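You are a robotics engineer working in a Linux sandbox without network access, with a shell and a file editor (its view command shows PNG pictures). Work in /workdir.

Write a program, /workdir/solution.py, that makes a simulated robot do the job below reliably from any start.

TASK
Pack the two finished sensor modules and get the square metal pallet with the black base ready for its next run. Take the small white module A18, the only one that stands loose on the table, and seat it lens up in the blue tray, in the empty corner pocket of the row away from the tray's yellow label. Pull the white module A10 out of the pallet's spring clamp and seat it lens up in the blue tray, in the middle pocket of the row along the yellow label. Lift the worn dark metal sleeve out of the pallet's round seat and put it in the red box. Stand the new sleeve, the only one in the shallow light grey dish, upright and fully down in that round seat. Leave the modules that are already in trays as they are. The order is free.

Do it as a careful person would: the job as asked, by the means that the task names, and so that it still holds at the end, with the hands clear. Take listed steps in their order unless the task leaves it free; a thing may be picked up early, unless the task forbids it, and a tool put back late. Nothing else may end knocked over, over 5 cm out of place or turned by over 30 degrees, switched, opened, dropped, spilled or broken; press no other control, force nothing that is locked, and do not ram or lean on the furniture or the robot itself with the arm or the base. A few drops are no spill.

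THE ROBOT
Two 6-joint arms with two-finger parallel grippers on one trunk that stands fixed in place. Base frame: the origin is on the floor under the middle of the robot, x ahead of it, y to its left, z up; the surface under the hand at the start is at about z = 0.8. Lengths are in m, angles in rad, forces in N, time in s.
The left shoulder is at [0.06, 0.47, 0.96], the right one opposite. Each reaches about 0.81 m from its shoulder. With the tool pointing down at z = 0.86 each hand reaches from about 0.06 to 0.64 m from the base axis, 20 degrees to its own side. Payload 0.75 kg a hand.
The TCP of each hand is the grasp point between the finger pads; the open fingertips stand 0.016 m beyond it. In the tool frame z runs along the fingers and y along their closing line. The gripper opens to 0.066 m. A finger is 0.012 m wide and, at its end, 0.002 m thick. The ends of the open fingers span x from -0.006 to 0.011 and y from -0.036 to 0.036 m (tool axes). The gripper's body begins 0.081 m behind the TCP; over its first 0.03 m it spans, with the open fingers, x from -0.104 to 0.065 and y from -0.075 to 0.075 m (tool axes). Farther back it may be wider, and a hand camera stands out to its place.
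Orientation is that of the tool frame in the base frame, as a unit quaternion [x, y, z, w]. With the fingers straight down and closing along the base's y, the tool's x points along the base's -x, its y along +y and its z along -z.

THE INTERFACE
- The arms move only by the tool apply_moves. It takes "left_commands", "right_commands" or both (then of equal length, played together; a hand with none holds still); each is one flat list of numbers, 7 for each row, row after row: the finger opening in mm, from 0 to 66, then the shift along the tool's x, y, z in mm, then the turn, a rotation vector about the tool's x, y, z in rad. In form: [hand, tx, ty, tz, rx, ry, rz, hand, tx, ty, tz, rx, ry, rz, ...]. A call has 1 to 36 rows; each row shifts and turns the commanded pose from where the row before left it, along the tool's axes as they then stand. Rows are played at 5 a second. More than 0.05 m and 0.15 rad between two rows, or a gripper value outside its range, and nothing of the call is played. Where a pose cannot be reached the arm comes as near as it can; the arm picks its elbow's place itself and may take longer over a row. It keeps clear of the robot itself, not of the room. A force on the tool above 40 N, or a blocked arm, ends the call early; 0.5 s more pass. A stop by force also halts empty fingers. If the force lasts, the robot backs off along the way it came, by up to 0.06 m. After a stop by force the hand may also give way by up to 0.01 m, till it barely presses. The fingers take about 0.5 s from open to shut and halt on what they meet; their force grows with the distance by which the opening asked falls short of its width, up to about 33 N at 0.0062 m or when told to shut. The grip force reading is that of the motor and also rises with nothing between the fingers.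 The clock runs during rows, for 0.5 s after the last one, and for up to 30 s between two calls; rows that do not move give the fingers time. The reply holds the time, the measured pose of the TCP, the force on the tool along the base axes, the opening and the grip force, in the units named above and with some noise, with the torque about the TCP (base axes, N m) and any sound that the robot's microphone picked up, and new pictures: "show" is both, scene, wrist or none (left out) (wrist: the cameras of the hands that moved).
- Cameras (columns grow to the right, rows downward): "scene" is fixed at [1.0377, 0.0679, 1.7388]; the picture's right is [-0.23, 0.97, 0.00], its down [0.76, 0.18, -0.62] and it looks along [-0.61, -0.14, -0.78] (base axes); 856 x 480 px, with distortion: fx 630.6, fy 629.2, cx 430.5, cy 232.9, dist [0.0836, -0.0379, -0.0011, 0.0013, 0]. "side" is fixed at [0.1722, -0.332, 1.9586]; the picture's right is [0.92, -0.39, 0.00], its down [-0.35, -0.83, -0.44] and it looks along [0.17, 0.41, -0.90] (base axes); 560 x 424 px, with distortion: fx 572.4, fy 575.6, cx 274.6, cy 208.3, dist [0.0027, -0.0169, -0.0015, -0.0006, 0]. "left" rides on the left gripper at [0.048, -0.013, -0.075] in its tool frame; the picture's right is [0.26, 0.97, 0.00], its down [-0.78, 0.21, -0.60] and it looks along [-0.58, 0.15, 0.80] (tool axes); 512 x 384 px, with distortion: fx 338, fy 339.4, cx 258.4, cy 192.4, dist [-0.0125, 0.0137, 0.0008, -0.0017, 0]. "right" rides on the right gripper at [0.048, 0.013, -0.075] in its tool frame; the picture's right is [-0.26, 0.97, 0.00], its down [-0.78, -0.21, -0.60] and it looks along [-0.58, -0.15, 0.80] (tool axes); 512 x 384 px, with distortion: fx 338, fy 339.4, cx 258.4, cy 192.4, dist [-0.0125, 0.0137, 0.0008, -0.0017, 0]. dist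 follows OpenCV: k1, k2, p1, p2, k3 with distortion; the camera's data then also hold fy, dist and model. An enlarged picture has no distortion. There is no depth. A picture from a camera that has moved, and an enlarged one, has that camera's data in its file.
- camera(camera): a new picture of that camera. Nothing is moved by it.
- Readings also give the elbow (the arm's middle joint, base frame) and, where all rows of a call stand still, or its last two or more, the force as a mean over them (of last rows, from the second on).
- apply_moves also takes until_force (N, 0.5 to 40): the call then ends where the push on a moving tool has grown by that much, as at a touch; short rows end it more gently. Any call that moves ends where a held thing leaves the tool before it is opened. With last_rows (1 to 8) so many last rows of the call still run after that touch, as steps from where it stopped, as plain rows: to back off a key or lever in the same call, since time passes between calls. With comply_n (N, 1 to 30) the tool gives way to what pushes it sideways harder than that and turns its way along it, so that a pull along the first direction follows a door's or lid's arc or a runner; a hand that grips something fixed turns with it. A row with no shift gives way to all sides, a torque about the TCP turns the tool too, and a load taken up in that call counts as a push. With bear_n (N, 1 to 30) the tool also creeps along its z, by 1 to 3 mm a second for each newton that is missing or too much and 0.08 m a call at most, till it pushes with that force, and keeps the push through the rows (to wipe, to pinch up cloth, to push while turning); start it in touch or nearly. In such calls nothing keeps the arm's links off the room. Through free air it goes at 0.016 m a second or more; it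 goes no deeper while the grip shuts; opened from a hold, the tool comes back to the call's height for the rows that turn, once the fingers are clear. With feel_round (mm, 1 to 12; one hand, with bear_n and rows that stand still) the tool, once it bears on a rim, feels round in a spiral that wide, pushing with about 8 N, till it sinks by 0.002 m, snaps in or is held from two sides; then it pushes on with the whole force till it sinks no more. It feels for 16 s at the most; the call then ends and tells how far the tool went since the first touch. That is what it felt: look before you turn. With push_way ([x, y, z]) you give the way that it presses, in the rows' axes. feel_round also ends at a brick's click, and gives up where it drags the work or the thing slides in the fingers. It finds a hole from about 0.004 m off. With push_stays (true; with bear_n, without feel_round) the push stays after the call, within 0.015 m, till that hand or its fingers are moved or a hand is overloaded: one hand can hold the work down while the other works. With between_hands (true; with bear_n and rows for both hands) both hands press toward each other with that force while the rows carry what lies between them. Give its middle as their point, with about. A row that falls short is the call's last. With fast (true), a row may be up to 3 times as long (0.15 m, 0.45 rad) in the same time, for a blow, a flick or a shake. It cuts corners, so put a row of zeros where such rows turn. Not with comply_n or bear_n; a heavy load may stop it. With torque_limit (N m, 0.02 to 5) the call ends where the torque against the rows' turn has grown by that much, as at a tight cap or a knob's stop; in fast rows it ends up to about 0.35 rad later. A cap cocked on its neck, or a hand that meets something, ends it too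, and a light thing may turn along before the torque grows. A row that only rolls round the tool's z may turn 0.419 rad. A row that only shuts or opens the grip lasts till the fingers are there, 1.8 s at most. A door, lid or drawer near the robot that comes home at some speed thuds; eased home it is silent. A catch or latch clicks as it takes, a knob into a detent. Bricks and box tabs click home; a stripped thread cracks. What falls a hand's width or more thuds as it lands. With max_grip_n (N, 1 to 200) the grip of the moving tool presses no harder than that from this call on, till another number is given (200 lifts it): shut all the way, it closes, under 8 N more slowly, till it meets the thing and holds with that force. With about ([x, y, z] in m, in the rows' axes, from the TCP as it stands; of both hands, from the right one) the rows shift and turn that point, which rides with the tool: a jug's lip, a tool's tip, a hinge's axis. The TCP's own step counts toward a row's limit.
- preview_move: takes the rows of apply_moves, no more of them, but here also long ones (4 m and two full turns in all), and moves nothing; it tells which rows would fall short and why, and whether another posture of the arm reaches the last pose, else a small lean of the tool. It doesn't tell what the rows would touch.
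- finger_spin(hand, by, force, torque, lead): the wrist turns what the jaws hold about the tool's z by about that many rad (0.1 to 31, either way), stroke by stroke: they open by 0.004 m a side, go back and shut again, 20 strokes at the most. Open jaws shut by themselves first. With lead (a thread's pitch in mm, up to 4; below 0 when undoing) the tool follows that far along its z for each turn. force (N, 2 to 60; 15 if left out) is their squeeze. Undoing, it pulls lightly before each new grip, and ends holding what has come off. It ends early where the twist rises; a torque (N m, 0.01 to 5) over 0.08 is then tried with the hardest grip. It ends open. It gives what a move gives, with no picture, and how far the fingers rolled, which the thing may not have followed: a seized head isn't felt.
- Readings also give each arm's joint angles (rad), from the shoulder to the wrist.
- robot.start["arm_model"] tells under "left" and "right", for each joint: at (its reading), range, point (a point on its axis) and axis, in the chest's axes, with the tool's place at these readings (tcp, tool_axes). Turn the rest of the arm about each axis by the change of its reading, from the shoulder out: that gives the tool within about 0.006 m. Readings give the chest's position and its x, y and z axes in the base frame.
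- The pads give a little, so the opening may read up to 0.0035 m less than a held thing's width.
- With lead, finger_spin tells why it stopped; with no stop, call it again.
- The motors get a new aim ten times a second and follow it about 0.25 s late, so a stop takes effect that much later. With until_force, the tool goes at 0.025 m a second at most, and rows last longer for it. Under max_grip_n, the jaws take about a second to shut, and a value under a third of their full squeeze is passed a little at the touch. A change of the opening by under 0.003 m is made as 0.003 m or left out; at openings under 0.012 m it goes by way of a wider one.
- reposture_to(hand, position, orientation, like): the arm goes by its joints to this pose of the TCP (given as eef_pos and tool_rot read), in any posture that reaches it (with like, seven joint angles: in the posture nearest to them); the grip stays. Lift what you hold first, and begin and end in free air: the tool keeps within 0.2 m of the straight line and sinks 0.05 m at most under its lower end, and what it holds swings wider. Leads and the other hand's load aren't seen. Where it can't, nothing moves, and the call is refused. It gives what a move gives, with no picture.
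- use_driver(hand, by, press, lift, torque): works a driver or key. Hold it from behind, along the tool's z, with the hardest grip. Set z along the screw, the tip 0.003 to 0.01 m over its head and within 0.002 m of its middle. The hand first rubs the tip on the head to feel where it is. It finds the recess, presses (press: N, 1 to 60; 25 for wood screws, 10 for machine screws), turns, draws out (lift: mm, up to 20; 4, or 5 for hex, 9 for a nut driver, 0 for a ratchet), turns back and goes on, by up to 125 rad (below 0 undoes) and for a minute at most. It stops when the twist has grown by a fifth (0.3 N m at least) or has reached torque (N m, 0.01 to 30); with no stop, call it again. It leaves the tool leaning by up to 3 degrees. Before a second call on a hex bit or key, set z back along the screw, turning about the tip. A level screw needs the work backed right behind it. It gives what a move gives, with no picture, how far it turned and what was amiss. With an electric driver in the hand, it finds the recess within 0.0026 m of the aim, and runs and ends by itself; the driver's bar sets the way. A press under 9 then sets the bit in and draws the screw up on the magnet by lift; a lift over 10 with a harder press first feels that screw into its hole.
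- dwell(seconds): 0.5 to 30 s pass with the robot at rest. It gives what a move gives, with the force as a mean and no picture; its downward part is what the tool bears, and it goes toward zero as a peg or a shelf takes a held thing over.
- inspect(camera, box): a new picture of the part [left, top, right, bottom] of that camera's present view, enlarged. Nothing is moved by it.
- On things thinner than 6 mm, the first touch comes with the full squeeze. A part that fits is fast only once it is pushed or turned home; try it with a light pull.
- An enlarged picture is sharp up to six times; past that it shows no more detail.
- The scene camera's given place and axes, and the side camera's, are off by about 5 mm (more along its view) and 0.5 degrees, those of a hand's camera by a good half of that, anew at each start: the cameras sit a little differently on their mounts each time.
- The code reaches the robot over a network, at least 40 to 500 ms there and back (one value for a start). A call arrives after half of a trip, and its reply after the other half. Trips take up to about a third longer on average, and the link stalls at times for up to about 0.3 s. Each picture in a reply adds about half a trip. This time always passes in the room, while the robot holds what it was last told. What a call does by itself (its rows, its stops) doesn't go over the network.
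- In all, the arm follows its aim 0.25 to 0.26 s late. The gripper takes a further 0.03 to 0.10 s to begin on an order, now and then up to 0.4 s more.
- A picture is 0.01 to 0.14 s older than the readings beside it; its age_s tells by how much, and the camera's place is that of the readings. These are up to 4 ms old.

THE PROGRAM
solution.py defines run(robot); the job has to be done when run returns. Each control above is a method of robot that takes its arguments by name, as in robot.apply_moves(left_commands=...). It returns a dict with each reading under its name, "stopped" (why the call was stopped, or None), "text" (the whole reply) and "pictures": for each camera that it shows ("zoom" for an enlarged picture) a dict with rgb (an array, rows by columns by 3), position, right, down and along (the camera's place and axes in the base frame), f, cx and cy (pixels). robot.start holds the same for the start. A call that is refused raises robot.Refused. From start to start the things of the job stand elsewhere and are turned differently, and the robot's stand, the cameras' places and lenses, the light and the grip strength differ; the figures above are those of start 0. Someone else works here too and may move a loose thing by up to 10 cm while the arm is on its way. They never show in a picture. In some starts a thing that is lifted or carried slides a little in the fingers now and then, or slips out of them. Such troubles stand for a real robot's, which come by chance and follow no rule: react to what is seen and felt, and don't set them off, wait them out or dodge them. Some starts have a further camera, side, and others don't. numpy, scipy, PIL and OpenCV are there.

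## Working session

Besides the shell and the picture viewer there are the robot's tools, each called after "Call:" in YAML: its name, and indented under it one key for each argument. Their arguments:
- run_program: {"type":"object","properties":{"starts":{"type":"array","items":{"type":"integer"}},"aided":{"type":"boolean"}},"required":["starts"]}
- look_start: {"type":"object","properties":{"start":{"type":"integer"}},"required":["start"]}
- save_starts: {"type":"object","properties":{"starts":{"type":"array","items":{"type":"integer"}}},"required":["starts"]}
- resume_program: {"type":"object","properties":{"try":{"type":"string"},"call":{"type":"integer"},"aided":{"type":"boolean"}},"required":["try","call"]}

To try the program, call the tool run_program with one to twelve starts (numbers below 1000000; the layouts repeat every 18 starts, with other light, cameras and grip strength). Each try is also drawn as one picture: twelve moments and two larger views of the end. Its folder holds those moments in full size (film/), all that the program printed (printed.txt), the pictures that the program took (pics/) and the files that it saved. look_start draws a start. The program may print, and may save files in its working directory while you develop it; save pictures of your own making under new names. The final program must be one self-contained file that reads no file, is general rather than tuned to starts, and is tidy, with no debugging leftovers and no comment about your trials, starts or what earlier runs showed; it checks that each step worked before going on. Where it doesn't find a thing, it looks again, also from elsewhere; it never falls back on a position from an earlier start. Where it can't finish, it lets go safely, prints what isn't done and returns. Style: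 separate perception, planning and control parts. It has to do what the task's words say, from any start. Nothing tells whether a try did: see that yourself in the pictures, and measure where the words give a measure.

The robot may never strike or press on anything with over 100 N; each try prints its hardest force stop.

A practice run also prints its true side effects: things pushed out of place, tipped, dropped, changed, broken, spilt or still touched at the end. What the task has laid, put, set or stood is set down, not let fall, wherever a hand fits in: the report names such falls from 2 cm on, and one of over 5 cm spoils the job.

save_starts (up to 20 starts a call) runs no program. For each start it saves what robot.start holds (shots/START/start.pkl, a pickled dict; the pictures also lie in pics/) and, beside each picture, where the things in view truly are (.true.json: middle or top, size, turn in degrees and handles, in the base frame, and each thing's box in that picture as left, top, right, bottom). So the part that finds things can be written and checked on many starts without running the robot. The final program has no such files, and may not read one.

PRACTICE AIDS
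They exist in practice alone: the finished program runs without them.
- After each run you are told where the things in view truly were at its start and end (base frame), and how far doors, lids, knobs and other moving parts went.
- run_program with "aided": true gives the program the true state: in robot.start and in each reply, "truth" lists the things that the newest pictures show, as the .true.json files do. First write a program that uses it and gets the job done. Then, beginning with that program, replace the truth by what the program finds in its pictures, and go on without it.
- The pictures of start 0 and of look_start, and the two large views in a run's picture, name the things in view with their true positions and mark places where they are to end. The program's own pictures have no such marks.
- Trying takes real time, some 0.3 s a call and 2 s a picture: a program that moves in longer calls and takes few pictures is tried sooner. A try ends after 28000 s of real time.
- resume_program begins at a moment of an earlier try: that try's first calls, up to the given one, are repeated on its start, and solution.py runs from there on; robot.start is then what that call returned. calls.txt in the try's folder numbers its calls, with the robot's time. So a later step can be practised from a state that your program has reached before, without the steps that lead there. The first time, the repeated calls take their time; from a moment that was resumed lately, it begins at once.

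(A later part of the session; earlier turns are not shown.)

View /workdir/runs/031_start207/film/09_290s.png

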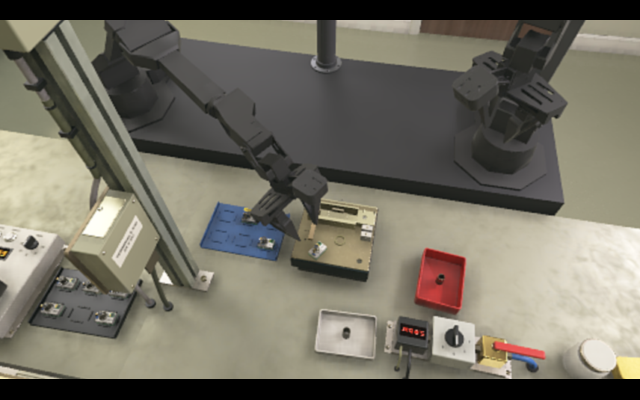

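```bash
cd /workdir && cat src/p8_job.py
```

```text
# ======================================================================== the job

class Job:
    STEPS = {"worn": "the worn sleeve in the red box", "A10": "module A10 in its pocket",
             "A18": "module A18 in its pocket", "new": "the new sleeve in the round seat"}
    ATTEMPTS = 20
    LOOKOUTS = np.array(list(itertools.product((0.4, 0.6), (-0.3, -0.1, 0.1, 0.3), [TABLE])))

    def __init__(self, robot):
        self.world = World(robot.start)
        self.planner, self.scout = Planner(self.world), Scout(robot, self.world)
        self.arms = {side: Arm(robot, self.world, side) for side in SIDES}
        self.filled, self.done, self.setbacks = {}, set(), 0

    def rest_joints(self, side):
        inward = -25 * DEG if side == "left" else 25 * DEG
        return joints_for(side, standing(*SHOULDER[side][:2], inward, 0) @ standing(0.22, 0, inward, 1.1)
                          @ pose(rotation=POINTING_DOWN))

    def draw_back(self, side):
        start, rest = self.world.hands[side].joints, self.rest_joints(side)
        self.arms[side].travel([start, np.r_[start[0], rest[1:5], start[5]], rest], show=False)

    def go(self, side, joints, show=True):
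        return self.arms[side].travel(self.planner.route(side, joints), show)

    def park(self, side):
        if np.abs(self.world.hands[side].joints - self.rest_joints(side)).max() > 0.1:
            self.go(side, self.rest_joints(side), show=False)

    def vantages(self, points=()):
        """Views of the bench: from the cameras as they stand with the free hands parked, then from over the points."""
        world = self.world
        free = [side for side, hand in world.hands.items() if not hand.held]
        for side in free:
            self.park(side)
        for camera in (*world.given, *SIDES):
            yield self.scout.look(camera)
        for point in points:
            for side in sorted(SIDES, key=lambda side: (side not in free, np.linalg.norm(point - SHOULDER[side]))):
                try:
                    self.park(SIDES[side == "left"])
                    view = self.go(side, self.planner.viewpoint(side, point, 0.25))
                except Trouble:
                    continue
                yield view
                break

    def survey(self):
        """Maps the bench from afar."""
        world, scout = self.world, self.scout
        for side in SIDES:
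            self.draw_back(side)
        views = list(self.vantages())
        for view in views:
            if view.camera in SIDES:
                world.calibrate(view)
            scout.study(view)
            for name in HOSTS:
                if name not in world:
                    scout.find(view, name)
        scout.find_post(views)
        if "pallet" in world:
            self.load_pallet()
        for view in views:
            for name in ("new", "A18"):
                if name not in world:
                    scout.find(view, name)
            if "tray" in world and len(self.filled) < len(POCKETS):
                self.filled = {**scout.find_in_pockets(view), **self.filled}
        for view in views:
            world.aim(view)
            world.clutter.add(view, world.hulls())

    def load_pallet(self):
        for name, stance in (("A10", CLAMP), ("worn", SEAT)):
            self.world.enter(name, SMALL[name], self.world["pallet"] @ stance,
                             resting(stance, 1.5 * MM, 2 * DEG), "pallet")

    def seek(self, name):
        """Looks for a thing that is not on the map, from one place after another."""
        world = self.world
        points = list(world.clutter.least_seen(self.LOOKOUTS))
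        if name in world.lost:
            points.insert(0, np.append(world[name][:2, 3], TABLE))
        for view in self.vantages(points):
            self.scout.study(view)
            if self.scout.find(view, name):
                return
        raise Impasse(f"{name} cannot be found")

    def require(self, *names):
        for name in names:
            if name not in self.world:
                self.seek(name)
                if name == "pallet" and "A10" not in self.world.hosts:
                    self.load_pallet()

    def empty_corner(self):
        """The corner pocket of the row away from the label that had no module in it."""
        views = self.vantages([self.world["tray"][:3, 3]])
        while not any(corner in self.filled for corner in ((1, -1), (1, 1))):
            view = next(views, None)
            if view is None:
                raise Impasse("the tray's corner pockets cannot be seen")
            self.filled = {**self.scout.find_in_pockets(view), **self.filled}
        return min(((1, -1), (1, 1)), key=lambda corner: self.filled.get(corner, 0.5))

    def check(self, view, name, share=0.0):
        """Learns from the hand's view, which has to show a thing if that share of it should be in sight."""
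        world = self.world
        if world.hosts[name]:
            self.check(view, world.hosts[name], share=0.3)
        world.unsettle(name, 0.25 * MM, 0.25 * MM / world.kinds[name].radius)
        if world.in_sight(view, name) < share:
            world.observe(view, name, least=World.CLEAR)
        elif not (world.observe(view, name) or world.observe_widely(view, name)):
            world.distrust(view.camera)
            raise Lost(name)

    def take_bearings(self, side, name, grasp):
        """Shows the hand's camera the large things near a thing, till the arm's error is known well there."""
        world = self.world
        nearest = sorted((other for other in HOSTS if other in world),
                         key=lambda other: np.linalg.norm(world[other][:3, 3] - world[name][:3, 3]))
        for other in nearest[:2]:
            if world.doubt(side, world.joints_for(side, world[name] @ grasp.pose), name) > 7 * MM:
                with contextlib.suppress(Trouble):
                    self.scout.study(self.go(side, self.planner.viewpoint(side, world[other][:3, 3], 0.25)))

    def check_held(self, view, in_touch=False):
        hand = self.world.hands[view.camera]
        if hand.opening < 4 * MM:
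            raise Lost(hand.held)
        self.world.observe_held(view, in_touch)

    def check_carried(self, view, place, in_touch=False):
        self.check_held(view, in_touch)
        if place.host:
            self.check(view, place.host, share=0.3)
        else:
            self.scout.study(view)

    def steer(self, side, wanted, point, check, slop):
        """Moves the tool to a pose that the pictures keep correcting, till a point of it is near enough.

        Where a small correction does not overcome the joints' friction, the tool comes down anew.
        """
        world, run_up = self.world, []
        for attempt in range(7):
            check(self.arms[side].glide(*run_up, wanted()))
            miss = apply(world.tool(side), point) - apply(wanted(), point)
            if np.linalg.norm(miss / slop) < 1 + 0.25 * max(attempt - 1, 0):
                return miss
            if attempt > 1 and miss[2] > 5 * MM:
                raise Trouble(f"the {side} hand is held back")
            run_up = [shifted(wanted(), 0.01 * EZ)] if miss[2] < -2 * MM or attempt % 3 == 2 else []
        raise Trouble(f"the {side} hand does not settle")

    def pick(self, name, grasp, lift=Planner.LIFT):
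        world, side = self.world, grasp.side
        arm, hand = self.arms[side], world.hands[side]
        self.planner.intend(side, world[name] @ grasp.pose)
        self.park(SIDES[side == "left"])
        arm.grip(grasp.width + Planner.SPREAD)
        if not world.hosts[name]:
            self.take_bearings(side, name, grasp)

        def wanted(back):
            return lambda: backed(world[name] @ grasp.pose, back)

        def check(view):
            self.check(view, name)

        view = self.go(side, self.planner.standoff(side, wanted(0.085)() @ pose(6 * MM * EX)))
        self.scout.study(view, but=world.hosts[name])
        self.check(view, name, share=0.5)
        self.steer(side, wanted(Planner.BACK), TIP, check, 3 * MM)
        self.steer(side, wanted(0.018), TIP, check, 2 * MM)
        self.steer(side, wanted(0), TIP, check, 1.4 * MM)
        view = arm.grip(0, show=True)
        if not 4 * MM < hand.opening < grasp.width + 2.5 * MM:
            raise Trouble(f"the fingers did not close on {name}")
        world.unsettle(name, *((2 * MM, 25 * DEG) if grasp.roughness else (1.2 * MM, 12 * DEG)))
        if not grasp.roughness:
            world.centre(side, name, grasp.pose)
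        if not world.observe(view, name):
            raise Trouble(f"{name} does not sit between the fingers as planned")
        world.take_hold(view, name)
        self.check_held(arm.glide(shifted(world.tool(side), lift * EZ), pace=6 * MM, free=False))

    def over(self, side, place, shift):
        """The tool's pose at which what it holds is off its place by this shift."""
        return shifted(place.pose(self.world), shift) @ inverse(self.world.hands[side].hold)

    def hover(self, side, place, shift, slop, in_touch=False):
        self.steer(side, lambda: self.over(side, place, shift), self.world.hands[side].hold[:3, 3],
                   lambda view: self.check_carried(view, place, in_touch), slop)

    def lower_into(self, side, place):
        """Lowers the held thing into its place.

        It is led in from the shoulder's side, since the soft arm drifts outward on its way down. Where it
        meets the rim instead, it is aimed a little aside and has to sink well below that height.
        """
        world, arm, hand = self.world, self.arms[side], self.world.hands[side]

        def offset():
            return world[hand.held][:3, 3] - place.pose(world)[:3, 3]

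        aim = Aim(place.leeway, place.pose(world)[:3, 3] - apply(self.over(side, place, 0 * EZ), hand.mount[:3, 3]))
        sunk, inward = 2.2 * MM, unit((SHOULDER[side] - place.pose(world)[:3, 3]) * (1, 1, 0))
        for lead in (0.4 * MM, 1.1 * MM, 1.1 * MM):
            lateral = aim.best() + lead * inward
            self.hover(side, place, (place.rim + 0.012) * EZ, 2.5 * MM)
            self.hover(side, place, lateral + (place.rim + 0.0025) * EZ, (0.45 * place.leeway,) * 2 + (2 * MM,), True)
            for depth in (0.5 * MM, 2.5 * MM):
                if offset()[2] > MM:
                    view = arm.glide(self.over(side, place, lateral - depth * EZ), pace=1.2 * MM, free=False)
                    self.check_carried(view, place, in_touch=True)
            if offset()[2] < sunk:
                return
            sunk = min(sunk, offset()[2] - 2 * MM)
            aim.failed(offset())
        raise Trouble(f"{hand.held} does not go down into its place")

    def lower_onto_table(self, side, place):
        """The bare table gives the hand no sight of its height, so the thing is lowered till it holds the hand back."""
        world, arm = self.world, self.arms[side]
        self.hover(side, place, 0.015 * EZ, 3 * MM)
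        for height in np.arange(7, -22, -4) * MM:
            before, wanted = world.tool(side)[2, 3], self.over(side, place, height * EZ)
            arm.glide(wanted, pace=3 * MM, show=False, free=False)
            if world.tool(side)[2, 3] > max(wanted[2, 3] + 3.5 * MM, before - 1.5 * MM):
                self.check_held(arm.glide(world.tool(side), free=False), in_touch=True)
                world.touch(side, TABLE)
                return
        raise Trouble("the table cannot be felt")

    def put(self, side, place, straight=False):
        world, arm, hand = self.world, self.arms[side], self.world.hands[side]
        name = hand.held
        self.planner.intend(side, self.over(side, place, 0 * EZ))
        if not straight:
            view = self.go(side, self.planner.standoff(side, self.over(side, place, (Planner.LIFT + 0.005) * EZ)))
            if place.host:
                self.scout.study(view, but=place.host)
            self.check_carried(view, place)
        if place.host:
            self.lower_into(side, place)
        else:
            self.lower_onto_table(side, place)
        world.let_go(arm.grip(hand.opening + 9 * MM, show=True), place.host, place.pose(world)[2, 3])
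        self.check(arm.glide(backed(world.tool(side), Planner.BACK)), name)

    def recover(self):
        """Opens empty fingers and takes the hands up from the things."""
        world = self.world
        for side, hand in world.hands.items():
            arm, tool = self.arms[side], world.tool(side)
            if hand.held and hand.opening < 4 * MM:
                world.lose(hand.held)
            with contextlib.suppress(Trouble):
                if not hand.held and arm.opening == 0:
                    arm.grip(hand.opening + 9 * MM)
                if tool[2, 3] < TABLE + 0.1:
                    arm.glide(shifted(tool, 0.04 * EZ) if hand.held else backed(tool, 0.05), show=False)

    def goal(self, name):
        self.require("pallet", *{"worn": ["box"], "new": ["dish"]}.get(name, ["tray"]))
        if name == "worn":
            return Tub("box")
        if name == "new":
            if self.world.hosts["worn"] == "pallet":
                raise Impasse("the round seat is not free")
            return Place("pallet", SEAT, 4.2 * MM, 1.3 * MM)
        return Place("tray", POCKETS[(-1, 0) if name == "A10" else self.empty_corner()], 4 * MM, 1.5 * MM)

    def haul(self, name):
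        """Draws a module that stands out of reach of every grasp a little way along, just off the table."""
        world = self.world
        plan = SMALL[name] is MODULE and not world.hosts[name] and self.planner.haul(name)
        if not plan:
            raise Lost(name, "cannot be taken where it seems to be")
        pinch, end = plan
        self.pick(name, pinch, lift=0.01)
        T = end @ world.hands[pinch.side].hold
        self.put(pinch.side, Place(None, levelled(T)), straight=True)

    def advance(self, name, goal):
        """Takes a thing up, or puts it down at its goal or on the way there."""
        plan = self.planner.carriage(name, goal)
        hand = self.world.holder(name)
        if hand:
            self.put(hand.side, plan[1] if plan else self.planner.refuge(hand.side))
        elif plan:
            self.pick(name, plan[0])
        else:
            self.haul(name)

    def attempt(self, step, *arguments):
        """Does a step, and makes ready for another if it goes wrong; whether there is any use in going on."""
        try:
            step(*arguments)
        except Trouble as trouble:
            print(trouble)
            self.setbacks += 1
            self.planner.failed()
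            if isinstance(trouble, Lost):
                self.world.lose(trouble.name)
            self.recover()
            return not isinstance(trouble, Impasse)
        return True

    def work_on(self, name):
        goal = self.goal(name)
        self.require(*(other for other in HOSTS if other in self.world.lost), name)
        if not self.world.holder(name) and goal.holds(self.world, name):
            self.done.add(name)
        else:
            self.advance(name, goal)

    def set_down(self, side):
        self.put(side, self.planner.refuge(side))

    def reorient(self):
        """Forgets what was learned about the free arms, and checks the map against the view from afar."""
        world = self.world
        view = next(self.vantages())
        for side, hand in world.hands.items():
            if not hand.held:
                world.forget(side)
        for name in ("tray", "box", "dish"):
            if name in world and self.scout.misses(view, name, share=0.4):
                world.lose(name)

    def achieve(self, name):
        """Works on a thing till it is at its goal; failing that, leaves it standing somewhere safe."""
        before = self.setbacks
        for _ in range(self.ATTEMPTS):
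            if self.setbacks >= before + 3:
                self.attempt(self.reorient)
                before = self.setbacks
            if name in self.done or not self.attempt(self.work_on, name):
                break
        for side, hand in 3 * list(self.world.hands.items()):
            if hand.held:
                self.attempt(self.set_down, side)

    def review(self):
        """Looks once more, with the hands out of the way, whether the things are still where they were put."""
        view = next(self.vantages())
        self.scout.study(view)
        for name in sorted(self.done):
            if self.scout.misses(view, name, share=0.8):
                self.done.remove(name)
                raise Lost(name)

    def run(self):
        self.attempt(self.survey)
        for _ in range(2):
            if len(self.done) < len(self.STEPS):
                for name in self.STEPS:
                    self.achieve(name)
                self.attempt(self.review)
        for side in SIDES:
            self.attempt(self.park, side)
        for name, step in self.STEPS.items():
            if name not in self.done:
                print("Not done:", step)


def run(robot):
    Job(robot).run()
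```

View /tmp/ends031.png

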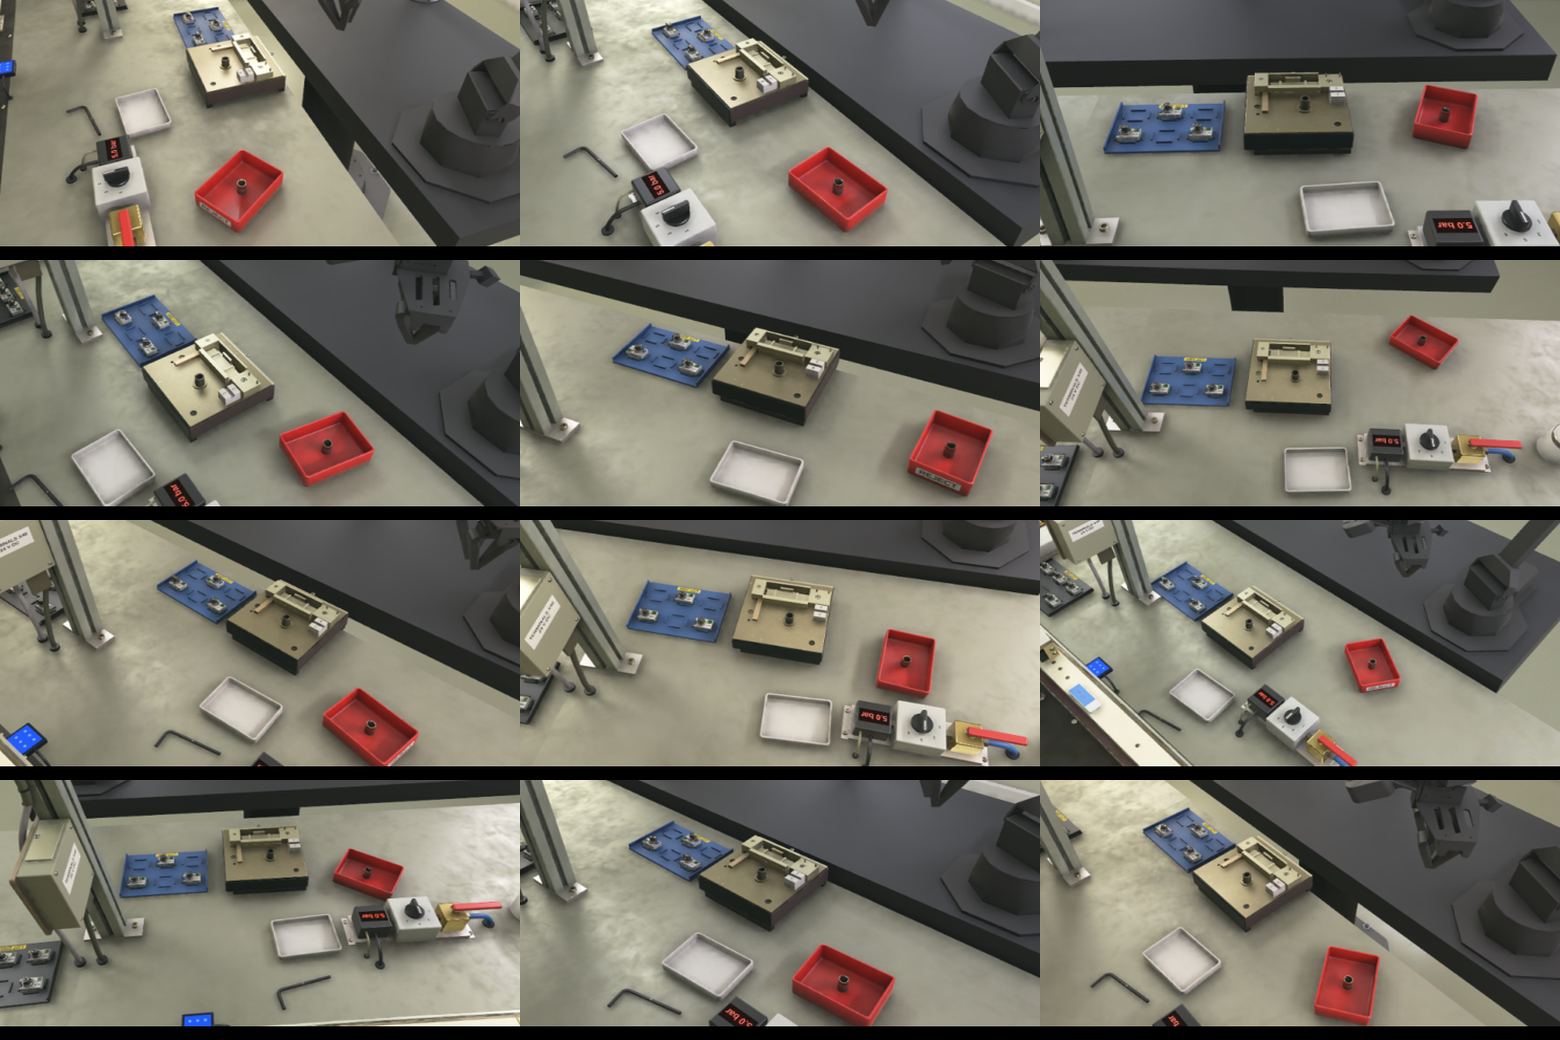

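```bash
cd /workdir && grep -n "pallet" src/p6_planning.py | head -20; cmp solution.py runs/031_start207/solution.py && echo same
```

```text
265:        places = [Place(None, standing(x, y)) for x, y, _ in thinned(spots, 36)] + [Place("pallet", PALLET_TOP)]
same
```

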